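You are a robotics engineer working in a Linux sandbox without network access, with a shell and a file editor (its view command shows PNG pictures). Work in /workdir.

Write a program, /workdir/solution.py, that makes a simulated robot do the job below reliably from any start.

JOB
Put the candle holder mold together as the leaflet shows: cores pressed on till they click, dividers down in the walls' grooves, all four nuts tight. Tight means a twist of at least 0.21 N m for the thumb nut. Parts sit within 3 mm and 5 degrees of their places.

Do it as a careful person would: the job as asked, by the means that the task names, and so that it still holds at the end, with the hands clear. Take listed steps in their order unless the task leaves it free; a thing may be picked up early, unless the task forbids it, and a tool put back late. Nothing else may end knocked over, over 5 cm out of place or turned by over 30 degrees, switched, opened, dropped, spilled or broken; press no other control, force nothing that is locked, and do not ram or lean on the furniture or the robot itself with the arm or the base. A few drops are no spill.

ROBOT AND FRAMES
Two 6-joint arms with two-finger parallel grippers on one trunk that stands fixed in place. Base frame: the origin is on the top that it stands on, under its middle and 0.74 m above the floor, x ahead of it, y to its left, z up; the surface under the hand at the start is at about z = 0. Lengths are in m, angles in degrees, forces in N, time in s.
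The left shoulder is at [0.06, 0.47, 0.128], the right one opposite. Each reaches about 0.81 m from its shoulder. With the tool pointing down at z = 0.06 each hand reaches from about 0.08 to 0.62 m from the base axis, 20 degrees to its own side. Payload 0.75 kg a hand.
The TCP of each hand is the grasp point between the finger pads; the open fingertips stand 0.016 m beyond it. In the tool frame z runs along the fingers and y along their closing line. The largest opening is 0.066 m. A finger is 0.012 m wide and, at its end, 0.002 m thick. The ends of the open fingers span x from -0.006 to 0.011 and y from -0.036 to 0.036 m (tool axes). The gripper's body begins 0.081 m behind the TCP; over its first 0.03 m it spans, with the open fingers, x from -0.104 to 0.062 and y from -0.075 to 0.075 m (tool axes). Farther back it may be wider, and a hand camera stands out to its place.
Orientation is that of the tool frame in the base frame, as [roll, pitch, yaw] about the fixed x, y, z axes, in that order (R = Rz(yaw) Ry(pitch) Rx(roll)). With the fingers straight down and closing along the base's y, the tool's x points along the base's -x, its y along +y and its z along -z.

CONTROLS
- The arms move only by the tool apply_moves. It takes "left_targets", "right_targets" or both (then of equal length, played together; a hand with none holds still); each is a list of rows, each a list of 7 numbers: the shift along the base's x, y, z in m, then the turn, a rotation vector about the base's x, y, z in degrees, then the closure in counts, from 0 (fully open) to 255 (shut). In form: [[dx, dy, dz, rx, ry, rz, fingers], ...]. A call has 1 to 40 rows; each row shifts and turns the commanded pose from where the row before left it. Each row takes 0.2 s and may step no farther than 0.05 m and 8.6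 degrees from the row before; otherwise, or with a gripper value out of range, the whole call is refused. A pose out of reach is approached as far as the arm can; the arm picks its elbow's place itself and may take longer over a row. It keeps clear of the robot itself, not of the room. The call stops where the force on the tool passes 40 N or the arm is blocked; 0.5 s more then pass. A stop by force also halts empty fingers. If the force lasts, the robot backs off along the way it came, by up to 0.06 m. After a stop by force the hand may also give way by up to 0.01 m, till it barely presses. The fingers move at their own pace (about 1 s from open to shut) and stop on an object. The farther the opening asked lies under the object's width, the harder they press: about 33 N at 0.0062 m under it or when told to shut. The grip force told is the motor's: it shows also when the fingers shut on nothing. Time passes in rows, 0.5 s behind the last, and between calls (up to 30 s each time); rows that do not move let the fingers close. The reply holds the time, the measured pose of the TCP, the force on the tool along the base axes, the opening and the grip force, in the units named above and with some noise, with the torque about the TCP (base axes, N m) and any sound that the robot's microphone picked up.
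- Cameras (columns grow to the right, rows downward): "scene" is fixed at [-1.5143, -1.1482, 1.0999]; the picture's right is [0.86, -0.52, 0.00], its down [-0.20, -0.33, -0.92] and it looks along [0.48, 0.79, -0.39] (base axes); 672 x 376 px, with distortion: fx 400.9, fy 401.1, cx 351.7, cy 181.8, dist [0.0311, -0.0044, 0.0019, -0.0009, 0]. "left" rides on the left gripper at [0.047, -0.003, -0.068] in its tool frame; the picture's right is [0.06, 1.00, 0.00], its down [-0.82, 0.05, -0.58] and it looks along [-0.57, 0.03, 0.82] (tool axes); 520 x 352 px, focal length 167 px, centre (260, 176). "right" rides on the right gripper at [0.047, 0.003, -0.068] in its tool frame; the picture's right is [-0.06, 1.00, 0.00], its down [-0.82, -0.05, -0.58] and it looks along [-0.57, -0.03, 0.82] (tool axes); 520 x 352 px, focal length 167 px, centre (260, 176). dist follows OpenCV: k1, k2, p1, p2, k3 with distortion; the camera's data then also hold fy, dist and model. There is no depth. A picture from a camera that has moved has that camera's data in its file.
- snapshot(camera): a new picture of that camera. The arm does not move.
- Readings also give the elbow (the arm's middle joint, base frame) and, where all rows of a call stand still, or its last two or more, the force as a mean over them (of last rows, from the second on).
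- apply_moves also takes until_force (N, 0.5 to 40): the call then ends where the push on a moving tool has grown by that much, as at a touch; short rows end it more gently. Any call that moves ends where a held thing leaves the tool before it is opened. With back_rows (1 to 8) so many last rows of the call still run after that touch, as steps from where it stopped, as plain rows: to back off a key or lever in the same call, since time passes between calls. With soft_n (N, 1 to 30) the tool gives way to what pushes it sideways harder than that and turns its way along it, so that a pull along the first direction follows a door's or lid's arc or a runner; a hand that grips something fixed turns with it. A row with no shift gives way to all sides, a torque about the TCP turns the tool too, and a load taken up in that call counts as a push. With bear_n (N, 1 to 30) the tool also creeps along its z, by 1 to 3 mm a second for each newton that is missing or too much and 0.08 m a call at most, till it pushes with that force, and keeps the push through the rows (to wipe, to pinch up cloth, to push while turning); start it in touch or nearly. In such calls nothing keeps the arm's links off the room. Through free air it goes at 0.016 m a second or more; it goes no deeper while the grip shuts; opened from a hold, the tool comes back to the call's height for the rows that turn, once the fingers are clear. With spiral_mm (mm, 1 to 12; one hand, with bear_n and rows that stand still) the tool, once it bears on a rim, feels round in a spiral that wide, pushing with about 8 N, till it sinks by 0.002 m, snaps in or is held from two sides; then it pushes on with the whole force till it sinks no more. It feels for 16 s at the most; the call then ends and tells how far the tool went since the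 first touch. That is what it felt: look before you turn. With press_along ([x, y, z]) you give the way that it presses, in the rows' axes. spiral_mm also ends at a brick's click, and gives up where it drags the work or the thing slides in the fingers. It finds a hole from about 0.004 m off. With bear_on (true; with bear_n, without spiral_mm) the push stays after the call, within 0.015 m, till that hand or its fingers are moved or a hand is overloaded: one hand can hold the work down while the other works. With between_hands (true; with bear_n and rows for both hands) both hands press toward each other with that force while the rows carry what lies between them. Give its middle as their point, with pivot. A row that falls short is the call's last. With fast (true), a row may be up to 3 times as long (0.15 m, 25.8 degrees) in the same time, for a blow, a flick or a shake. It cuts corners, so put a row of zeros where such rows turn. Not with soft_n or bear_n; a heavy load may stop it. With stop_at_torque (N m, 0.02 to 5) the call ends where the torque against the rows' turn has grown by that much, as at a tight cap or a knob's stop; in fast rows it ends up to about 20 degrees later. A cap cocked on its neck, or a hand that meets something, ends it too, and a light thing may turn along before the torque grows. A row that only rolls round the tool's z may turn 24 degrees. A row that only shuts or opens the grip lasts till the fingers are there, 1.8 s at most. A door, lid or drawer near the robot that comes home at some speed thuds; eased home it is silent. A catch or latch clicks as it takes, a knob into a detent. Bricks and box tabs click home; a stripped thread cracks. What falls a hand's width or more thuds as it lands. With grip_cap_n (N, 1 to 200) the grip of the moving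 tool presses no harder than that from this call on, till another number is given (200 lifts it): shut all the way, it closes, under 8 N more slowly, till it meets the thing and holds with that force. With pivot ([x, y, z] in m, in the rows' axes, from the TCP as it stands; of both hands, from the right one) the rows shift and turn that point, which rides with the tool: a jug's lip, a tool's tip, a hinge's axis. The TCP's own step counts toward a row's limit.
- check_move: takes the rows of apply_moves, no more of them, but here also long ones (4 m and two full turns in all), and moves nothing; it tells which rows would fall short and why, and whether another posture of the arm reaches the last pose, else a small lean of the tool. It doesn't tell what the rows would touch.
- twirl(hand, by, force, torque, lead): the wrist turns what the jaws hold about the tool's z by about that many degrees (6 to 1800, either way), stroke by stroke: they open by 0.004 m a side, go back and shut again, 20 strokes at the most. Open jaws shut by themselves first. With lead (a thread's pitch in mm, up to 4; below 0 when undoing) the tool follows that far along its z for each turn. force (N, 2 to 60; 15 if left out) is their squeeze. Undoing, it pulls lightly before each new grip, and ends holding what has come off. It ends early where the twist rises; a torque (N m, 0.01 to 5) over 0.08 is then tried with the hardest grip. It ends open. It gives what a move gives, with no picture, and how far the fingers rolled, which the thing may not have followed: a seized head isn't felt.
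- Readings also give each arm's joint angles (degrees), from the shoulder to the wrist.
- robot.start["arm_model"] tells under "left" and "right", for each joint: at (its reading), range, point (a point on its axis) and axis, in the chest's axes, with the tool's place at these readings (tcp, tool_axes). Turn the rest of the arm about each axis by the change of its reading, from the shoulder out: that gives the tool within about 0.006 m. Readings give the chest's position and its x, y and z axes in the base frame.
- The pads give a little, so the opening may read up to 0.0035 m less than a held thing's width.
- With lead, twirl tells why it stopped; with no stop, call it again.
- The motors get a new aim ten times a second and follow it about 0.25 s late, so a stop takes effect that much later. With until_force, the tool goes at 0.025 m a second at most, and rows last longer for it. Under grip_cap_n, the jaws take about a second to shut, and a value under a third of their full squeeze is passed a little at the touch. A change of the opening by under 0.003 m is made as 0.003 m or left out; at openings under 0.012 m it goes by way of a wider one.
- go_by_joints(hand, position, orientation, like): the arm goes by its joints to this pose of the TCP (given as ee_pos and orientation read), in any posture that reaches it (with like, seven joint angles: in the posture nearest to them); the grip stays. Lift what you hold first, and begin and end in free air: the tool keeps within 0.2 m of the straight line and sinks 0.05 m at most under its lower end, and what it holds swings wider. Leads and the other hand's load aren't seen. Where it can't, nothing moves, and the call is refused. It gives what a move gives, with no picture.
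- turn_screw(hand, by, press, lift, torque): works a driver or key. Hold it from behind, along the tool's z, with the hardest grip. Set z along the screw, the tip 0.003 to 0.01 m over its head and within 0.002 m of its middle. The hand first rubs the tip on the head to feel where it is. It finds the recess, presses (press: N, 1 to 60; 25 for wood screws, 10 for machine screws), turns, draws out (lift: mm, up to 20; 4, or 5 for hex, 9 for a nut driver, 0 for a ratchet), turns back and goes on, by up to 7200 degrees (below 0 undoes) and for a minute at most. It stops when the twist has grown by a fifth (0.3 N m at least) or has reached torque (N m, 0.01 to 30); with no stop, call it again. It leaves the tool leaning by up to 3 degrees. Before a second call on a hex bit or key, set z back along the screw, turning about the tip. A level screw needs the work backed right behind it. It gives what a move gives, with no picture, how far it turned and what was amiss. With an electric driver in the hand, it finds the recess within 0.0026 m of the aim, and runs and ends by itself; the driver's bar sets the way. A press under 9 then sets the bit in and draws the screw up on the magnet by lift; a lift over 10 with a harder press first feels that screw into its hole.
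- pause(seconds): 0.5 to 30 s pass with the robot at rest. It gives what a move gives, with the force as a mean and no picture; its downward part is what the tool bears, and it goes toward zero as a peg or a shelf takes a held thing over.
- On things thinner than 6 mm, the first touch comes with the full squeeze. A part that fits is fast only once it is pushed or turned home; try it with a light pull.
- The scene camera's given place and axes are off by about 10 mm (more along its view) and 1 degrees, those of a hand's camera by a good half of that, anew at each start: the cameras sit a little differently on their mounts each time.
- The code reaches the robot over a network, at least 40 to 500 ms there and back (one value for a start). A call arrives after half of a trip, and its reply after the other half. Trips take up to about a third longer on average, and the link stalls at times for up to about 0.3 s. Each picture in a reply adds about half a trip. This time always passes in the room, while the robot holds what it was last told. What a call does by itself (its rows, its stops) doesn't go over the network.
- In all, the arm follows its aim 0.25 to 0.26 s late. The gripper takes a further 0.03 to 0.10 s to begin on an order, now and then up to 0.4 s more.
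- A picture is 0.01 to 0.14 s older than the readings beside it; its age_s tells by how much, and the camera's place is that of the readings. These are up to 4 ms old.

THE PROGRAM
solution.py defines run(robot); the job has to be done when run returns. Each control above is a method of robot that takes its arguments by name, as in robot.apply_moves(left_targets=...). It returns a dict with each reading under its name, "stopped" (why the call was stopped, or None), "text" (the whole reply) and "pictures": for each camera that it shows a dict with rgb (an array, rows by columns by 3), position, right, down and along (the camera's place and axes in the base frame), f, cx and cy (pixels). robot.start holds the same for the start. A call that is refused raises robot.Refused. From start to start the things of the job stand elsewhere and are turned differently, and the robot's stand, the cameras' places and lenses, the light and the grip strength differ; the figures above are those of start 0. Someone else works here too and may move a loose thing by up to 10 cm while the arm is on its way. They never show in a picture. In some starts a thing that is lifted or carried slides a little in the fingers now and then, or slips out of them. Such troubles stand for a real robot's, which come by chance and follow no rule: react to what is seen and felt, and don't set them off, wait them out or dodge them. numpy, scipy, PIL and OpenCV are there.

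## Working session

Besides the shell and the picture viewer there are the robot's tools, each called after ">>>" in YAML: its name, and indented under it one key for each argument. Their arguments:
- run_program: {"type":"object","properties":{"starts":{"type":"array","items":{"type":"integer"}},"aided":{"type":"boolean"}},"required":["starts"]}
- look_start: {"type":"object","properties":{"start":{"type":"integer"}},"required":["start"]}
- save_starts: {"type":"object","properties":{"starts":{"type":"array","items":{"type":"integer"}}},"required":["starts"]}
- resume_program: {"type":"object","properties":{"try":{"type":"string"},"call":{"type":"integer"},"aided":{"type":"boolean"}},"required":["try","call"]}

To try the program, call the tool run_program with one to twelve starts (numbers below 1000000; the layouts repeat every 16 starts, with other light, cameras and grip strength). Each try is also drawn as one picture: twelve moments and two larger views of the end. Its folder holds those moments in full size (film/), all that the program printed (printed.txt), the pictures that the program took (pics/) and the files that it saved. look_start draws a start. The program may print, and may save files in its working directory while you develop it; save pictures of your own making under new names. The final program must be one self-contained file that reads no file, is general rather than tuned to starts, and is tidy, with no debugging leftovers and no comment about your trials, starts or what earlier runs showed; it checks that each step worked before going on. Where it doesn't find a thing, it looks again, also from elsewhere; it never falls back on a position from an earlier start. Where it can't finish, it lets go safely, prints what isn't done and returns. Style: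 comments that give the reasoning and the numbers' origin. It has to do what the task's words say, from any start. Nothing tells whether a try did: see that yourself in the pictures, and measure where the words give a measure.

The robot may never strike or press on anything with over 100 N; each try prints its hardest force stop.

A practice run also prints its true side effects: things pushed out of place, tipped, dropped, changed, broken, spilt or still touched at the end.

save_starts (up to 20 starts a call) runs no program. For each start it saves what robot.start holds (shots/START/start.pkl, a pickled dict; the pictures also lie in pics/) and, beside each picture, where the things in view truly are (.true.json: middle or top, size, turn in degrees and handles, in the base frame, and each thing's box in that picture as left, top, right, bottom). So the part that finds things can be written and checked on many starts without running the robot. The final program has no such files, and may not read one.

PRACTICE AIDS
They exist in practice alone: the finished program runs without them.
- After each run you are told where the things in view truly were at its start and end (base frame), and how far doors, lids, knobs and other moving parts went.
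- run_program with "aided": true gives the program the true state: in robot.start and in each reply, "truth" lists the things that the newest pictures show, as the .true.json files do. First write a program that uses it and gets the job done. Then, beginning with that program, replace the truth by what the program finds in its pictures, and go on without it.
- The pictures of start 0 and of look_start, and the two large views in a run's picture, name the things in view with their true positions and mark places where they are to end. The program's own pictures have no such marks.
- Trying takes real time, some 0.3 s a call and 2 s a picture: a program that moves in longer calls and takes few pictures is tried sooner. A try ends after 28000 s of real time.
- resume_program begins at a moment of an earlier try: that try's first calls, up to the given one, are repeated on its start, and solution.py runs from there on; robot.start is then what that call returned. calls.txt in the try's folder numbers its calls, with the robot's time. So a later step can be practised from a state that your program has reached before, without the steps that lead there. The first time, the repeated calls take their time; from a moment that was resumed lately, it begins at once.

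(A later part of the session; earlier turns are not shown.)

```bash
cd /workdir && cat src/h_job.py
```

```text
# ------------------------------------------------------------------------- the job

WALL_TOP = PLATE_TOP + SIZE["wall"][2]
# The parts' places on the plate, in the leaflet's order.  The walls' grooves face inward.
SEATS = {"core": [upright(x, 0, PLATE_TOP) for x in PIN_X],
         "wall": [upright(0, -STUD_Y, PLATE_TOP), upright(0, STUD_Y, PLATE_TOP, math.pi)],
         "divider": [upright(x, 0, PLATE_TOP, math.pi / 2) for x in GROOVE_X],
         "nut": [upright(i * STUD_X, j * STUD_Y, WALL_TOP) for i in (-1, 1) for j in (-1, 1)]}
# The height above its seat at which a part first meets its pin, studs or grooves,
ENTRY = {"core": PIN_TOP - PLATE_TOP, "wall": STUD_TOP - PLATE_TOP, "divider": SIZE["wall"][2],
         "nut": STUD_TOP - WALL_TOP}
# how far off it may be and still go in, and how far from its middle it is guided.
CAPTURE = {"core": 0.0011, "wall": 0.002, "divider": 0.0008, "nut": 0.002}
GUIDED_AT = {"core": 0.0, "wall": STUD_X, "divider": SIZE["divider"][0] / 2, "nut": 0.0}
FULL_GRIP = 200   # N; this lifts the cap
# The twist to be read at a tight nut: the 0.21 N m asked, the wrist's friction and a reserve.
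TIGHT = 0.37


class HoleSearch:
    """Where an opening may truly be, around where it is seen, given the places that missed it."""

    def __init__(self, capture):
        self.places = np.mgrid[-16:17, -16:17].reshape(2, -1).T * 0.00025
        self.capture = capture
        self.belief = np.exp(-0.5 * np.sum(self.places ** 2, axis=1) / (0.7 * capture) ** 2)

    def hit(self, place):
        """The chance that a part coming down at this place goes in, for each place of the opening."""
        distance = np.linalg.norm(self.places - place, axis=-1)
        return 0.6 / (1 + (distance / self.capture) ** 4)

    def missed(self, place):
        self.belief *= 1 - self.hit(place)

    def best(self):
        return self.places[np.argmax(self.hit(self.places[:, None]) @ self.belief)]


class Hold:
    """A part in a hand, from picking it up to letting it go."""

    def __init__(self, bench, transfer):
        self.bench, self.arm, self.part, self.grip = bench, transfer.arm, transfer.part, transfer.grip
        self.part.put(self.part.pose @ upright(0, 0, 0, transfer.spin))
        self.held = inverse(self.grip)   # the part in the tool frame

    def goal(self, pose):
        return pose @ inverse(self.held)

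    def follow(self):
        self.part.put(self.arm.tool @ self.held)

    def pick_up(self):
        bench, arm, part = self.bench, self.arm, self.part
        bench.travel(arm, self.goal(raised(part.pose, 0.045)))
        arm.set_opening(part.size[1] + 2 * COMING)
        view = arm.look()
        found = bench.locate(view, part).good()
        keep(bench, view, 'above')  # DEV
        if not found:
            raise Trouble(f"the {part.kind} is not where it was")
        goal = self.goal(part.pose)
        arm.move(raised(goal, 0.02))
        arm.move(goal, step=0.008)
        state(arm, 'at', goal)  # DEV
        if np.linalg.norm(arm.error(goal)) > 0.002:
            arm.move(goal)
            state(arm, 'again', goal)  # DEV
        if np.linalg.norm(arm.error(goal)) > 0.005:
            raise Trouble(f"something is in the way of the fingers at the {part.kind}")
        self.held = inverse(arm.tool) @ part.pose
        arm.set_opening(0, grip_cap_n=FULL_GRIP)
        state(arm, 'shut', goal)  # DEV
        if not -0.004 < arm.opening - part.size[1] < 0.0015:   # the pads give a little
            raise Trouble(f"the fingers did not close on the {part.kind}")
        self.follow()

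    def look(self):
        """Measure how the part lies in the fingers.  It can slide and pivot between the pads only."""
        view, part = self.arm.look(), self.part
        slip = step_between(np.eye(4), self.held @ self.grip) * [1, 0, 1, 0, 1, 0]
        held = nudge(np.eye(4), slip) @ inverse(self.grip)
        # Its weight and the work push it up or down; only a round part is apt to shift sideways.
        down, sideways = view.tool[2, :3] * [-1, 0, -1], 0.002 if part.kind in ROUND else 0.0007
        covariance = np.diag(np.square([sideways, 0.0003, sideways, 0.3 * DEG, 3 * DEG, 0.3 * DEG]))
        covariance[:3, :3] += 0.003 ** 2 * np.outer(down, down)
        lever = adjoint(inverse(held) @ upright(*PAD))
        for slid in (0, 0.005, 0.01):
            part.put(view.tool @ upright(*slid * down) @ held)
            fit = Fit(part, [view], part.pose, lever @ covariance @ lever.T, (8, 4, 3, 2), self.bench.parts)
            log_fit('inhand', part, view.tool @ self.held, fit)  # DEV
            if fit.good():
                self.held = inverse(view.tool) @ fit.pose
                break
        self.follow()
        return view

    def let_go(self):
        arm = self.arm
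        arm.press(0)
        self.follow()
        arm.set_opening(self.part.size[1] + 2 * LEAVING)
        arm.move(aloft(arm.tool, hand_points(arm.opening)), step=0.012)

    def set_down(self, place):
        """Stand the part on the table, and see that it stays standing."""
        bench, arm, part = self.bench, self.arm, self.part
        bench.travel(arm, self.goal(raised(place, 0.025)), part)
        view = self.look()
        keep(bench, view, 'spot')  # DEV
        arm.move(self.goal(raised(place, -0.001)), step=0.004, touching=True)
        arm.press(5, self.held[:3, 3])
        self.follow()
        state(arm, 'down', self.goal(place))  # DEV
        if part.pose[2, 3] > 0.005:
            raise Trouble(f"something lies where the {part.kind} was to stand")
        self.let_go()
        part.floor = 0.0
        if not bench.locate(arm.look(), part).good():
            raise Trouble(f"the {part.kind} does not stand where it was put")

    def aim(self, seat, shift=0.001):
        """Measure the part and the mold in one picture; returns the part's place over its seat."""
        bench = self.bench
        view = self.look()
        fit = bench.locate(view, bench.plate, shift)
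        if self.part.kind == "divider":
            bench.locate(view, bench.plate, 0.0005, bench.fitted("wall"))
        keep(bench, view, 'aim', self.part)  # DEV
        if fit.expected > 60 and fit.share < 0.3:
            raise Trouble("the mold is not where it was")
        return self.over(seat)

    def over(self, seat):
        """The part's level offset from its seat, and the height of its higher end."""
        self.follow()
        reach = GUIDED_AT[self.part.kind]
        ends = carry(inverse(self.bench.plate.pose @ seat) @ self.part.pose, [(reach, 0, 0), (-reach, 0, 0)])
        return ends[:, :2].mean(axis=0), ends[:, 2].max()

    def seat_goal(self, seat, offset, height):
        return self.goal(self.bench.plate.pose @ seat @ upright(*offset, height))

    def enter(self, seat):
        """Bring the part onto its pin, studs or grooves; where it lands on a rim, lift and try beside."""
        bench, arm, kind = self.bench, self.arm, self.part.kind
        entry, search = ENTRY[kind], HoleSearch(CAPTURE[kind])
        bench.travel(arm, self.seat_goal(seat, (0, 0), TRAVEL_HEIGHT - seat[2, 3]), self.part)
        self.aim(seat, 0.004)
        # Coming in from the side keeps the first joint sliding; it would stick on a small correction.
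        outward = self.part.pose[:3, 3] - arm.shoulder
        aside = upright(*np.cross(UP, outward) / np.linalg.norm(outward) * 0.005)
        errors = [np.zeros(2)]
        for attempt in range(16):
            # Part of each miss is the arm's own habit, part is skidding on the rim.
            offset = search.best()
            aim = offset - 0.6 * np.mean(errors, axis=0)
            arm.move(aside @ self.seat_goal(seat, aim, entry + 0.014), step=0.012)
            self.aim(seat)
            arm.move(self.seat_goal(seat, aim, entry + 0.007), self.seat_goal(seat, aim, entry - 0.007),
                     step=0.003, touching=True)
            log('  landed', kind, attempt, 'aim', aim * 1e3, 'at', self.over(seat)[0] * 1e3, round((self.over(seat)[1] - entry) * 1e3, 1))  # DEV
            landed, height = self.aim(seat)
            log('  seen', landed * 1e3, round((height - entry) * 1e3, 1))  # DEV
            if height < entry - 0.003 and self.go_home(seat):
                return
            search.missed(offset)
            errors.append(np.clip(landed - aim, -0.003, 0.003))
            arm.move(self.seat_goal(seat, self.over(seat)[0], entry + 0.006), step=0.004, touching=True)
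        raise Trouble(f"the {kind} does not go into its place")

    def go_home(self, seat):
        """Take a part that has entered all the way down; tells whether it got there."""
        arm, kind, middle = self.arm, self.part.kind, self.held[:3, 3]
        if kind == "nut":
            arm.press(6, middle)
            log('  nut at', self.over(seat))  # DEV
            return self.over(seat)[1] < ENTRY[kind] - 0.005
        if kind == "core":
            snaps = arm.snaps
            for force in range(6, 35, 4):   # it clicks at about 17 N, and friction takes up to 10 N
                arm.press(force, middle)
                log('  press', force, self.over(seat), arm.force)  # DEV
                if arm.snaps > snaps:
                    return True
            arm.press(0)
            return False
        # Walls and dividers slide freely once both ends are in: go on for as long as they follow.
        height = self.over(seat)[1]
        while height > 0.005:
            below = max(height - 0.02, -0.001)
            arm.move(self.seat_goal(seat, self.over(seat)[0], below), step=0.004, touching=True)
            before, height = height, self.aim(seat)[1]
            log('  sunk', round(height * 1e3, 1), self.over(seat)[0] * 1e3, arm.force)  # DEV
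            if height > max(before - 0.004, 0.005):
                return False
        arm.press(8, middle)
        return True

    def fit(self, seat):
        """Put the part in its seat, let go, and see that it sits there."""
        bench, part = self.bench, self.part
        self.enter(seat)
        self.let_go()
        view = self.arm.look()
        bench.locate(view, bench.plate, 0.002)
        fit = Fit(part, [view], part.pose, spread(0.002, 0.003, 1.5 * DEG, 1 * DEG), (6, 3, 2), bench.parts)
        log_fit('check', part, bench.plate.pose @ seat, fit)  # DEV
        keep(bench, view, 'done', part)  # DEV
        part.seat = raised(seat, 0.009) if part.kind == "nut" else seat
        bench.loose.remove(part)
        bench.plate.riders.append(part)
        bench.plate.put(bench.plate.pose)


class Wrench:
    """A hand that turns a nut down its stud, stroke by stroke, with its last joint."""

    def __init__(self, bench, nut):
        self.bench, self.nut = bench, nut
        self.opening = nut.size[1] + 2 * COMING
        obstacles, hand = bench.obstacles(but=nut), hand_points(self.opening)
        sweeps = []
        for arm in bench.arms:
            rolls = np.arange(-160, 161, 10) * DEG
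            free = [stance_cost(arm, self.tool_at(arm, roll, 0), hand, hand, obstacles) < math.inf
                    and obstacles.gaps(carry(self.tool_at(arm, roll, 0), HAND_BODY)).min() > 0.012
                    for roll in rolls]
            for first in range(len(rolls)):
                count = (free[first:] + [False]).index(False)
                if count > 3:
                    span = rolls[[first, first + count - 1]]
                    reach = np.linalg.norm(arm.wrist(self.tool_at(arm, 0, 0)))
                    sweeps.append((min(span[1] - span[0], 240 * DEG) - 5 * reach, arm, span))
        if not sweeps:
            raise Trouble("no hand has room to turn the nut")
        _, self.arm, span = max(sweeps, key=lambda sweep: sweep[0])
        self.start, self.end = span[::self.arm.sense]   # clockwise, seen from above
        log('wrench', self.arm.side, self.start / DEG, self.end / DEG)  # DEV

    def tool_at(self, arm, roll, height):
        """The upright tool on a nut that is this far above its seat, with the last joint at `roll`."""
        place = carry(self.bench.plate.pose, [*self.nut.seat[:2, 3], WALL_TOP + height + TIP_Z + 0.005])
        toward = place - arm.shoulder
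        return tool_pose(place, math.atan2(toward[1], toward[0]) - arm.sense * roll)

    def roll(self, to, step, **options):
        arm = self.arm
        change = np.r_[0, 0, 0, 0, 0, to - arm.offsets[5] - arm.rest[5]]
        count = math.ceil(abs(change[5]) / step)
        arm.drive([arm.rest + change * (i + 1) / count for i in range(count)], **options)

    def look(self, shift):
        """Measure the mold, and how far above its seat the nut still is."""
        bench, nut = self.bench, self.nut
        view = self.arm.look()
        bench.locate(view, bench.plate, shift)
        fit = Fit(nut, [view], nut.pose, spread(0.001, 0.002, 0.3 * DEG, 0.1 * DEG), (5, 3, 2), bench.parts)
        log_fit('nut', nut, bench.plate.pose @ upright(*nut.seat[:2, 3], WALL_TOP), fit)  # DEV
        keep(bench, view, 'nut', nut)  # DEV
        if not fit.good(share=0.5):
            raise Trouble("the nut is not where its stud was")
        nut.seat[2, 3] = (inverse(bench.plate.pose) @ fit.pose)[2, 3]
        bench.plate.put(bench.plate.pose)
        return nut.seat[2, 3] - WALL_TOP

    def grip(self, height, force, shift=0.0):
        """Come down on the nut and shut; tells whether the pads lie on its full width."""
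        arm = self.arm
        goal = self.tool_at(arm, self.start, np.clip(height - 0.0015, 0, 0.008)) @ upright(-shift, 0)
        for attempt in range(3):
            if attempt:
                arm.move(raised(goal, 0.01), step=0.008)
            arm.move(goal, step=0.004)
            if np.linalg.norm(arm.error(goal)) < 0.002:
                break
        arm.set_opening(0, grip_cap_n=force)
        state(arm, f'gripped {attempt}', goal)  # DEV
        return self.holds()

    def holds(self):
        """Whether the nut is between the pads, and the fingertips pass over the wall."""
        tip = carry(inverse(self.bench.plate.pose) @ self.arm.tool, [0, 0, TIP_Z])
        return abs(self.arm.opening - 0.028) < 0.0015 and tip[2] > WALL_TOP + 0.0015

    def rise(self):
        """Let go, and swing back for the next stroke well above the wall."""
        arm = self.arm
        arm.set_opening(self.opening)
        arm.move(upright(0, 0, self.tool_at(arm, 0, 0.019)[2, 3] - arm.tool[2, 3]) @ arm.tool, step=0.008)
        self.roll(self.start, 22 * DEG)

    def run_down(self):
        """Quick strokes with a light grip, which slips before it could harm the thread."""
        arm, lowest, idle = self.arm, math.inf, 0
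        while idle < 6:
            height = self.look(0.003)
            lowest, idle = (height, 0) if height < lowest - 0.0005 else (lowest, idle + 1)
            met = False
            if self.grip(height, 10):
                arm.press(4 if height > 0.006 else 1)   # the thread catches under a light push
                self.roll(self.end, (15 if height > 0.002 else 8) * DEG, stop_at_torque=0.1)
                met = arm.reply["stopped"]
            state(arm, f'turned False {bool(met)} False {arm.reply[arm.side + "_ft_torque"]} {arm.joints[5] / DEG:.0f}')  # DEV
            self.rise()
            if met and self.look(0.003) < 0.0015:
                return
        if lowest > 0.0015:
            raise Trouble("the nut does not run down its thread")

    def tighten(self):
        bench, arm = self.bench, self.arm
        bench.travel(arm, self.tool_at(arm, self.start, 0.025))
        arm.set_opening(self.opening)
        self.run_down()
        self.pull_tight()
        self.nut.tight = True


class Job:
    def __init__(self, robot):
        self.bench, self.hold = Bench(robot), None

    def free_seats(self, kind):
        return [seat for seat in SEATS[kind]
                if all(gap(seat, rider.seat) > 0.01 for rider in self.bench.fitted(kind))]

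    def plan(self, kind):
        """The easiest transfer of a loose part to a free seat, or else to where that gets easy."""
        bench, plans = self.bench, []
        for part in [part for part in bench.loose if part.kind == kind]:
            obstacles = bench.obstacles(but=part, clutter=True)
            source = stances(bench.arms, part, part.pose, COMING, obstacles)
            for seat in self.free_seats(kind):
                target = stances(bench.arms, part, bench.plate.pose @ seat, LEAVING, obstacles)
                plans.append((Transfer(part, source, target, seat), source, target, obstacles))
        if not plans:
            raise Trouble(f"no loose {kind} is in sight")
        direct, *_ = min(plans, key=lambda plan: plan[0].cost)
        best, cost = direct, direct.cost
        relay = 3.0   # what setting a part down and taking it up again is worth in awkwardness
        if cost > relay + 3:
            _, source, target, obstacles = min(plans, key=lambda plan: sum(
                min([math.inf] + [entry[0] for entry in table.values()]) for table in plan[1:3]))
            part = _.part
            for spot in free_spots(part, obstacles):
                there = stances(bench.arms, part, spot, COMING, obstacles, LEANS[:5])
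                first, second = Transfer(part, source, there, spot), Transfer(part, there, target, spot)
                if first.cost + second.cost + relay < cost:
                    best, cost = first, first.cost + second.cost + relay
        if cost == math.inf:
            raise Trouble(f"no hand can bring a {kind} to its place")
        log('plan', kind, best.arm.side, 'direct' if best is direct else 'relay', round(cost, 1), 'from', best.part.pose[:2, 3] * 1e3, 'to', best.place[:2, 3] * 1e3, 'lean', round(math.asin(best.grip[0, 2]) / DEG))  # DEV
        return best, best is direct

    def step(self, kind):
        transfer, direct = self.plan(kind)
        self.hold = Hold(self.bench, transfer)
        self.hold.pick_up()
        if direct:
            self.hold.fit(transfer.place)
        else:
            self.hold.set_down(transfer.place)
        self.hold = None

    def recover(self):
        arm = self.bench.busy
        if arm:
            arm.set_opening(arm.opening + 2 * LEAVING)
        self.hold = None
        self.bench.take_stock()

    def to_do(self):
        return [kind for kind in SEATS if self.free_seats(kind)]

    def run(self):
        self.bench.calibrate()
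        troubles = 0
        while troubles < 3:
            slack = [nut for nut in self.bench.fitted("nut") if not nut.tight]
            try:
                if slack:
                    Wrench(self.bench, slack[0]).tighten()
                elif self.to_do():
                    self.step(self.to_do()[0])
                else:
                    break
            except Trouble as trouble:
                log('TROUBLE', trouble)  # DEV
                troubles += 1
                self.recover()
        self.bench.park()


def run(robot):
    Job(robot).run()
```

>>> run_program:
  starts: [33,38,37]
  aided: true

```text
start 33: the program ran to its end; ended at 1546 s after 743 calls; force stops 0; side effects: none; picture: runs/018_start33/film.png
truly, at the start (base frame, m): mold base plate middle [0.287, -0.069, 0.038], turned -87.0 degrees; grooved mold wall middle [0.205, 0.147, 0.02], turned -180.0 degrees; grooved mold wall middle [0.387, 0.281, 0.02], turned 174.0 degrees; mold divider middle [0.221, -0.305, 0.026], turned -90.0 degrees; mold divider middle [0.257, -0.305, 0.026], turned -90.0 degrees; mold divider middle [0.293, -0.305, 0.026], turned -90.0 degrees; mold divider middle [0.329, -0.305, 0.026], turned -90.0 degrees; round mold core middle [0.397, 0.072, 0.009], turned 11.0 degrees; round mold core middle [0.41, -0.193, 0.009], turned 99.0 degrees; round mold core middle [0.131, -0.225, 0.009], turned -131.0 degrees; thumb nut middle [0.498, -0.378, 0.007], turned -177.0 degrees; thumb nut middle [0.39, -0.479, 0.007], turned 174.0 degrees; thumb nut middle [0.331, -0.398, 0.007], turned -61.0 degrees; thumb nut middle [0.11, -0.344, 0.007], turned -104.0 degrees; poured mosaic piece middle [0.412, 0.508, 0.008], turned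 -55.0 degrees; poured mosaic piece middle [0.413, 0.406, 0.008], turned -140.0 degrees
truly, at the end (base frame, m): mold base plate middle [0.257, -0.066, 0.038], turned -95.0 degrees; grooved mold wall middle [0.299, -0.07, 0.037], turned 85.0 degrees; grooved mold wall middle [0.215, -0.062, 0.037], turned -95.0 degrees; mold divider middle [0.221, -0.305, 0.026], turned -90.0 degrees; mold divider middle [0.257, -0.305, 0.026], turned -90.0 degrees; mold divider middle [0.293, -0.305, 0.026], turned -90.0 degrees; mold divider middle [0.329, -0.305, 0.026], turned -90.0 degrees; round mold core middle [0.397, 0.072, 0.009], turned 11.0 degrees; round mold core middle [0.41, -0.193, 0.009], turned 99.0 degrees; round mold core middle [0.131, -0.225, 0.009], turned -131.0 degrees; thumb nut middle [0.226, 0.061, 0.064], turned -119.0 degrees; thumb nut middle [0.204, -0.186, 0.064], turned -128.0 degrees; thumb nut middle [0.289, -0.194, 0.064], turned -57.0 degrees; thumb nut middle [0.311, 0.053, 0.064], turned 81.0 degrees; poured mosaic piece middle [0.21, 0.404, 0.008], turned -120.0 degrees; poured mosaic piece middle [0.316, 0.406, 0.008], turned -75.0 degrees

start 38: the program ran to its end; ended at 1482 s after 769 calls; force stops 0; side effects: none; picture: runs/018_start38/film.png
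truly, at the start (base frame, m): mold base plate middle [0.321, 0.018, 0.038], turned -83.0 degrees; grooved mold wall middle [0.394, 0.21, 0.02], turned -177.0 degrees; grooved mold wall middle [0.388, 0.304, 0.02], turned 8.0 degrees; mold divider middle [0.271, -0.255, 0.026], turned -90.0 degrees; mold divider middle [0.307, -0.255, 0.026], turned -90.0 degrees; mold divider middle [0.343, -0.255, 0.026], turned -90.0 degrees; mold divider middle [0.379, -0.255, 0.026], turned -90.0 degrees; round mold core middle [0.446, 0.116, 0.009], turned -32.0 degrees; round mold core middle [0.53, -0.33, 0.009], turned 150.0 degrees; round mold core middle [0.463, -0.033, 0.009], turned 114.0 degrees; thumb nut middle [0.093, -0.186, 0.007], turned -155.0 degrees; thumb nut middle [0.443, -0.167, 0.007], turned 114.0 degrees; thumb nut middle [0.198, -0.073, 0.007], turned 87.0 degrees; thumb nut middle [0.269, -0.457, 0.007], turned -40.0 degrees; leaflet middle [0.621, -0.038, 0.133], turned -88.0 degrees; large mixing cup middle [0.62, -0.49, 0.054], turned 131.0 degrees
truly, at the end (base frame, m): mold base plate middle [0.301, 0.025, 0.038], turned -93.0 degrees; grooved mold wall middle [0.343, 0.023, 0.037], turned 87.0 degrees; grooved mold wall middle [0.258, 0.026, 0.037], turned -93.0 degrees; mold divider middle [0.271, -0.255, 0.026], turned -90.0 degrees; mold divider middle [0.307, -0.255, 0.026], turned -90.0 degrees; mold divider middle [0.343, -0.255, 0.026], turned -90.0 degrees; mold divider middle [0.379, -0.255, 0.026], turned -90.0 degrees; round mold core middle [0.446, 0.116, 0.009], turned -32.0 degrees; round mold core middle [0.53, -0.33, 0.009], turned 150.0 degrees; round mold core middle [0.463, -0.033, 0.009], turned 114.0 degrees; thumb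 nut middle [0.338, -0.101, 0.064], turned -165.0 degrees; thumb nut middle [0.349, 0.147, 0.064], turned 113.0 degrees; thumb nut middle [0.264, 0.15, 0.064], turned 175.0 degrees; thumb nut middle [0.253, -0.097, 0.064], turned 5.0 degrees; poured mosaic piece middle [0.26, 0.454, 0.008], turned -120.0 degrees; poured mosaic piece middle [0.366, 0.456, 0.008], turned -75.0 degrees

start 37: the program ran to its end; ended at 781 s after 417 calls; force stops 0; side effects: none; picture: runs/018_start37/film.png
truly, at the start (base frame, m): mold base plate middle [0.33, -0.01, 0.038], turned -91.0 degrees; grooved mold wall middle [0.358, 0.218, 0.02], turned -177.0 degrees; grooved mold wall middle [0.413, 0.314, 0.02], turned -174.0 degrees; mold divider middle [0.271, -0.255, 0.026], turned -90.0 degrees; mold divider middle [0.307, -0.255, 0.026], turned -90.0 degrees; mold divider middle [0.343, -0.255, 0.026], turned -90.0 degrees; mold divider middle [0.379, -0.255, 0.026], turned -90.0 degrees; round mold core middle [0.469, 0.078, 0.009], turned 5.0 degrees; round mold core middle [0.476, 0.012, 0.009], turned -31.0 degrees; round mold core middle [0.484, 0.154, 0.009], turned -160.0 degrees; thumb nut middle [0.33, -0.365, 0.007], turned -37.0 degrees; thumb nut middle [0.47, -0.227, 0.007], turned -17.0 degrees; thumb nut middle [0.418, -0.395, 0.007], turned 80.0 degrees; thumb nut middle [0.185, -0.058, 0.007], turned 51.0 degrees; leaflet middle [0.638, -0.059, 0.133], turned -91.0 degrees
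truly, at the end (base frame, m): mold base plate middle [0.311, -0.011, 0.038], turned -100.0 degrees; grooved mold wall middle [0.353, -0.018, 0.037], turned 80.0 degrees; grooved mold wall middle [0.269, -0.003, 0.037], turned -100.0 degrees; mold divider middle [0.271, -0.255, 0.026], turned -90.0 degrees; mold divider middle [0.307, -0.255, 0.026], turned -90.0 degrees; mold divider middle [0.343, -0.255, 0.026], turned -90.0 degrees; mold divider middle [0.379, -0.255, 0.026], turned -90.0 degrees; round mold core middle [0.469, 0.078, 0.009], turned 5.0 degrees; round mold core middle [0.476, 0.012, 0.009], turned -31.0 degrees; round mold core middle [0.484, 0.154, 0.009], turned -160.0 degrees; thumb nut middle [0.248, -0.126, 0.064], turned -15.0 degrees; thumb nut middle [0.47, -0.227, 0.007], turned -17.0 degrees; thumb nut middle [0.418, -0.395, 0.007], turned 80.0 degrees; thumb nut middle [0.185, -0.058, 0.007], turned 51.0 degrees; poured mosaic piece middle [0.26, 0.454, 0.008], turned -120.0 degrees; poured mosaic piece middle [0.26, 0.555, 0.008], turned -20.0 degrees
```

```bash
cd /workdir && cat src/a_geometry.py src/b_parts.py
```

```text
"""Assemble the candle holder mold: three cores, two walls, four dividers, four nuts.

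The arms read their own pose several degrees wrong, so the program first calibrates
joint offsets and hand cameras against the plate and the parts.  Every grasp and every
fit is then aimed by fitting the parts' edges in a fresh picture, and is checked by
sight and by feel before the next one begins.  Lengths are in m, angles in radians.
"""
import copy
import math

import cv2
import numpy as np

DEG = math.pi / 180
UP = np.array([0.0, 0.0, 1.0])
TOOL_DOWN = np.diag([-1.0, 1.0, -1.0])


class Trouble(Exception):
    """A step went wrong; the caller looks again and tries anew."""


# --------------------------------------------------------------------------- poses

def turn(vector):
    return cv2.Rodrigues(np.asarray(vector, float))[0]


def turn_vector(rotation):
    return cv2.Rodrigues(np.ascontiguousarray(rotation))[0].ravel()


def frame(rotation=np.eye(3), position=(0, 0, 0)):
    pose = np.eye(4)
    pose[:3, :3], pose[:3, 3] = rotation, position
    return pose


def upright(x, y, z=0.0, yaw=0.0):
    return frame(turn(yaw * UP), (x, y, z))


def raised(pose, height):
    return upright(0, 0, height) @ pose


def inverse(pose):
    return frame(pose[:3, :3].T, -pose[:3, :3].T @ pose[:3, 3])


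def carry(pose, points):
    return np.asarray(points) @ pose[:3, :3].T + pose[:3, 3]


def nudge(pose, step):
    """The pose shifted by step[:3] and turned by step[3:], both in its own axes."""
    return pose @ frame(turn(step[3:]), step[:3])


def step_between(start, end):
    change = inverse(start) @ end
    return np.r_[change[:3, 3], turn_vector(change[:3, :3])]


def adjoint(pose):
    """Maps a small step in the pose's own axes to the same motion in its parent's."""
    rotation, matrix = pose[:3, :3], np.zeros((6, 6))
    matrix[:3, :3] = matrix[3:, 3:] = rotation
    matrix[:3, 3:] = np.cross(pose[:3, 3], rotation.T).T
    return matrix


def spread(shift, lift, tilt, yaw):
    """Covariance of a pose from its standard deviations."""
    return np.diag(np.square([shift, shift, lift, tilt, tilt, yaw]))


def yaw_of(pose):
    return math.atan2(pose[1, 0], pose[0, 0])


def tilt_of(pose):
    return math.acos(min(1.0, abs(pose[2, 2])))


def wrap(angle):
    return (angle + math.pi) % (2 * math.pi) - math.pi


def gap(a, b):
    """Level distance between two poses."""
    return math.hypot(*(a[:2, 3] - b[:2, 3]))


# ---------------------------------------------------------------------- kinematics

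# Link lengths and joint ranges as robot.start["arm_model"] gives them.
UPPER_ARM = np.array([0.0596, 0.0, 0.3])
FOREARM, HAND = 0.3, 0.1997
JOINT_LOW = np.array([-175, -104, 2, -175, -105, -175]) * DEG
JOINT_HIGH = np.array([175, 70, 178, 175, 126, 175]) * DEG


class Chain:
    """Kinematics of one arm; the two differ only in the sense of their z joints."""

    def __init__(self, side):
        self.sense = 1 if side == "right" else -1
        self.shoulder = np.array([0.06, -0.47 * self.sense, 0.128])

    def forward(self, joints):
        """The tool's pose, and each joint's motion as a small step about the base."""
        roll, pitch = self.sense * UP, np.array([0.0, 1.0, 0.0])
        links = ((roll, 0 * UP), (pitch, UPPER_ARM), (pitch, FOREARM * UP),
                 (roll, 0 * UP), (pitch, 0 * UP), (roll, HAND * UP))
        point, rotation, points, axes = self.shoulder, np.eye(3), [], []
        for (axis, link), angle in zip(links, joints):
            points.append(point)
            axes.append(rotation @ axis)
            rotation = rotation @ turn(axis * angle)
            point = point + rotation @ link
        return frame(rotation, point), np.c_[np.cross(points, axes), axes].T

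    def wrist(self, pose):
        return pose[:3, 3] - HAND * pose[:3, 2] - self.shoulder

    def joints_for(self, pose):
        """Elbow-up joint angles for a tool pose (the stretched arm if it is too far)."""
        wrist = self.wrist(pose)
        azimuth, out = math.atan2(wrist[1], wrist[0]), math.hypot(wrist[0], wrist[1])
        upper, crook = math.hypot(*UPPER_ARM), math.atan2(UPPER_ARM[0], UPPER_ARM[2])
        cosine = (wrist @ wrist - upper ** 2 - FOREARM ** 2) / (2 * upper * FOREARM)
        bend = math.acos(max(-1.0, min(1.0, cosine)))
        lift = math.atan2(out, wrist[2]) - math.atan2(FOREARM * math.sin(bend),
                                                      upper + FOREARM * math.cos(bend))
        rest = (turn(azimuth * UP) @ turn([0, lift + bend, 0])).T @ pose[:3, :3]
        return np.array([self.sense * azimuth, lift - crook, bend + crook,
                         self.sense * math.atan2(rest[1, 2], rest[0, 2]),
                         math.acos(max(-1.0, min(1.0, rest[2, 2]))),
                         self.sense * math.atan2(rest[2, 1], -rest[2, 0])])


# --------------------------------------------------------------------------- parts

# Sizes measured from hand camera pictures.  A part's frame lies in the middle of its
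# underside with x along its length; a wall's grooves face its +y.
SIZE = {"plate": (0.290, 0.124, 0.0155), "core": (0.040, 0.040, 0.018),
        "wall": (0.280, 0.022, 0.040), "divider": (0.071, 0.006, 0.040),
        "nut": (0.028, 0.028, 0.014)}
COUNT = {"plate": 1, "core": 3, "wall": 2, "divider": 4, "nut": 4}
ROUND = ("core", "nut")
PLATE_TOP = 0.0165   # its rim, which SIZE gives, is chamfered
PIN_X, PIN_RADIUS, PIN_TOP = (-0.069, 0.0, 0.069), 0.0028, 0.0248
STUD_X, STUD_Y, STUD_RADIUS, STUD_TOP = 0.124, 0.0425, 0.004, 0.075
THREAD_TOP, THREAD_PITCH = 0.070, 0.00125
GROOVE_X, GROOVE_WIDTH, GROOVE_DEPTH = (-0.1035, -0.0345, 0.0345, 0.1035), 0.0075, 0.005
WALL_HOLE, NUT_HOLE = 0.0044, 0.004   # radii
CORE_CHAMFER = 0.002
RACK_FLOOR = 0.006

# Colour weights whose sum falls from a part to whatever lies around it, scaled so that
# a fall of 1 per pixel is the faintest that still counts as an edge.  A fourth number of 1
# marks a crease between two faces, of which the hand's shadow can make either the darker.
CONTRAST = {"plate": np.array([-1, -1, -1, 0]) / 30, "pin": np.array([1, 1, 1, 0]) / 24,
            "finger": np.array([-1, -1, -1, 0]) / 18, "core": np.array([1, -2, 1, 0]) / 16,
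            "nut": np.array([1, 0, -1, 0]) / 10, "wall": np.array([0, 0.3, 0.7, 0]) / 8,
            "divider": np.array([-1, 0, 1, 0]) / 12, "nut foot": np.array([0.3, 0, -1, 0]) / 8,
            "nut hole": np.array([1, 0.5, -1, 0]) / 12, "crease": np.array([1, 1, 1, 18]) / 18,
            "blue crease": np.array([-1, 0, 1, 9]) / 9}


def line(start, end, outward, count, contrast):
    """Samples of a straight edge: rows of point, tangent, outward way, colour weights."""
    start, along = np.array(start, float), np.subtract(end, start)
    points = start + (np.arange(count)[:, None] + 0.5) / count * along
    rest = np.r_[along / np.linalg.norm(along), outward, CONTRAST[contrast]]
    return np.c_[points, np.tile(rest, (count, 1))]


def ring(centre, radius, count, contrast, hole=False):
    angles = np.arange(count) * 2 * math.pi / count
    radial = np.c_[np.cos(angles), np.sin(angles), np.zeros(count)]
    return np.c_[centre + radius * radial, np.cross(UP, radial), -radial if hole else radial,
                 np.tile(CONTRAST[contrast], (count, 1))]


def facing(edges, eye):
    """Which edges border a side face that is turned toward the eye."""
    return np.sum((eye - edges[:, :3]) * edges[:, 6:9], axis=1) > 0


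def box_rim(kind, z, counts, contrast):
    x, y = SIZE[kind][0] / 2, SIZE[kind][1] / 2
    return np.concatenate(
        [line((-x, s * y, z), (x, s * y, z), (0, s, 0), counts[0], contrast) for s in (-1, 1)]
        + [line((s * x, -y, z), (s * x, y, z), (s, 0, 0), counts[1], contrast) for s in (-1, 1)])


def outline(top, foot, eye):
    """A prism's outline: the top rim on the far side, the foot rim on the near side."""
    return np.r_[top[~facing(top, eye)], foot[facing(foot, eye)]]


def plate_edges(eye):
    rims = [box_rim("plate", z, (48, 20), "plate") for z in (SIZE["plate"][2], 0)]
    pins = [ring((x, 0, PIN_TOP), PIN_RADIUS, 8, "pin") for x in PIN_X]
    return np.concatenate([outline(*rims, eye)] + pins)


def core_edges(eye):
    radius, height = SIZE["core"][0] / 2, SIZE["core"][2]
    top = ring((0, 0, height), radius - CORE_CHAMFER, 48, "core")
    shoulder = ring((0, 0, height - CORE_CHAMFER), radius, 48, "core")
    near = facing(shoulder, eye)
    chamfer_seen = np.sum((eye - top[:, :3]) * (top[:, 6:9] + UP), axis=1) > 0
    shoulder[near, 9:] = CONTRAST["crease"]
    foot = ring((0, 0, 0), radius, 24, "core")
    return np.r_[top[~chamfer_seen], shoulder[chamfer_seen], foot[facing(foot, eye)]]


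def nut_edges(eye):
    radius, height = SIZE["nut"][0] / 2, SIZE["nut"][2]
    top, foot = ring((0, 0, height), radius, 32, "nut"), ring((0, 0, 0), radius, 16, "nut foot")
    top[facing(top, eye), 9:] = CONTRAST["crease"]
    hole = ring((0, 0, height), NUT_HOLE, 16, "nut hole", hole=True)
    return np.r_[top, foot[facing(foot, eye)], hole]


def wall_edges(_eye):
    """The top face only: it is the brightest thing around, and shows holes and grooves."""
    side, height, half = SIZE["wall"][1] / 2, SIZE["wall"][2], GROOVE_WIDTH / 2
    rim = box_rim("wall", height, (56, 5), "wall")
    cut = (rim[:, 1] > side - 1e-6) & (np.abs(rim[:, :1] - GROOVE_X).min(axis=1) < half + 0.001)
    edges = [rim[~cut]]
    edges += [ring((s * STUD_X, 0, height), WALL_HOLE, 12, "wall", hole=True) for s in (-1, 1)]
    floor = side - GROOVE_DEPTH
    for x in GROOVE_X:
        edges.append(line((x - half / 2, floor, height), (x + half / 2, floor, height),
                          (0, 1, 0), 2, "wall"))
        edges += [line((x + s * half, floor + 0.001, height), (x + s * half, side - 0.0005, height),
                       (-s, 0, 0), 3, "wall") for s in (-1, 1)]
    return np.concatenate(edges)


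def divider_edges(eye, foot=False):
    """The outline, by default without the lower half, which the rack or the walls hide.

    An end face is seen at a glancing angle, and looks grey rather than blue."""
    x, y, height = SIZE["divider"][0] / 2, SIZE["divider"][1] / 2, SIZE["divider"][2]
    rim = box_rim("divider", height, (20, 8), "divider")
    rim[facing(rim, eye), 9:] = CONTRAST["blue crease"]
    edges = [rim]
    for sx in (-1, 1):
        end_seen = sx * eye[0] > x
        for sy in (-1, 1):
            if end_seen != (sy * eye[1] > y):
                edges.append(line((sx * x, sy * y, height), (sx * x, sy * y, 0 if foot else height / 2),
                                  *(((0, sy, 0), 4, "crease") if end_seen else ((sx, 0, 0), 6, "divider"))))
        if foot and sx * eye[0] > x + 0.004:
            edges.append(line((sx * x, 0.0006 - y, 0), (sx * x, y - 0.0006, 0), (sx, 0, 0), 6, "crease"))
    return np.concatenate(edges)


EDGES = {"plate": plate_edges, "core": core_edges, "nut": nut_edges, "wall": wall_edges,
         "divider": divider_edges}


class Part:
    """A part on the table.  The plate has the fitted parts as riders, each with its seat."""

    def __init__(self, kind, pose):
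        self.kind, self.pose, self.size = kind, pose, np.array(SIZE[kind])
        self.floor = pose[2, 3]   # the height of what it stands on
        self.seat, self.riders, self.tight = np.eye(4), [], False

    def put(self, pose):
        self.pose = pose
        for rider in self.riders:
            rider.pose = pose @ rider.seat

    def level_pose(self):
        return upright(*self.pose[:2, 3], self.floor, yaw_of(self.pose))

    def edges(self, eye):
        if self.kind == "divider" and self.pose[2, 3] > 2 * PLATE_TOP:
            return divider_edges(eye, foot=True)
        return EDGES[self.kind](eye)

    def solids(self):
        """What the part fills: the pose of the middle, the half sizes, and whether it is round."""
        solids = [(self.pose @ upright(0, 0, self.size[2] / 2), self.size / 2, self.kind in ROUND)]
        if self.kind == "plate":
            half = np.array([STUD_RADIUS, STUD_RADIUS, STUD_TOP / 2])
            solids += [(self.pose @ upright(i * STUD_X, j * STUD_Y, STUD_TOP / 2), half, True)
                       for i in (-1, 1) for j in (-1, 1)]
        return solids


def solids_of(parts, but=None):
    return [solid for part in parts if part is not but for solid in part.solids()]


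# The fingers in the tool frame, measured from the hand cameras' own pictures.
FULL_OPENING, TIP_Z, TIP_X = 0.066, 0.016, (-0.00114, 0.00843)


def finger_edges(opening):
    edges = []
    for s in (-1, 1):
        inner, outer = np.array([TIP_X[0], s * opening / 2, TIP_Z]), np.array(
            [TIP_X[1], s * (opening / 2 + 0.00235), TIP_Z])
        up_inner, up_outer = np.array([-0.366, s * 0.103, -1]), np.array([0.204, s * 0.429, -1])
        edges += [line(inner + 0.003 * up_inner, inner + 0.05 * up_inner, (0, -s, 0), 24, "finger"),
                  line(outer + 0.003 * up_outer, outer + 0.028 * up_outer, (0, s, 0), 14, "finger"),
                  line(inner + [0.002, 0, 0], inner + [0.007, 0, 0], (0, -s, 0), 5, "finger")]
    return np.concatenate(edges)


def finger_outline(opening, s):
    """A polygon that covers one finger as the hand's camera sees it."""
    corners = np.array([(-0.0232, 0.006, -0.044), (-0.0012, 0, 0.016), (0.0084, 0, 0.016),
                        (0.0084, 0.0024, 0.016), (0.0175, 0.0196, -0.024), (0.0175, 0.2, -0.024),
                        (-0.02, 0.2, -0.07), (-0.03, 0.008, -0.07)])
    return (corners + [0, opening / 2, 0]) * [1, s, 1]
```

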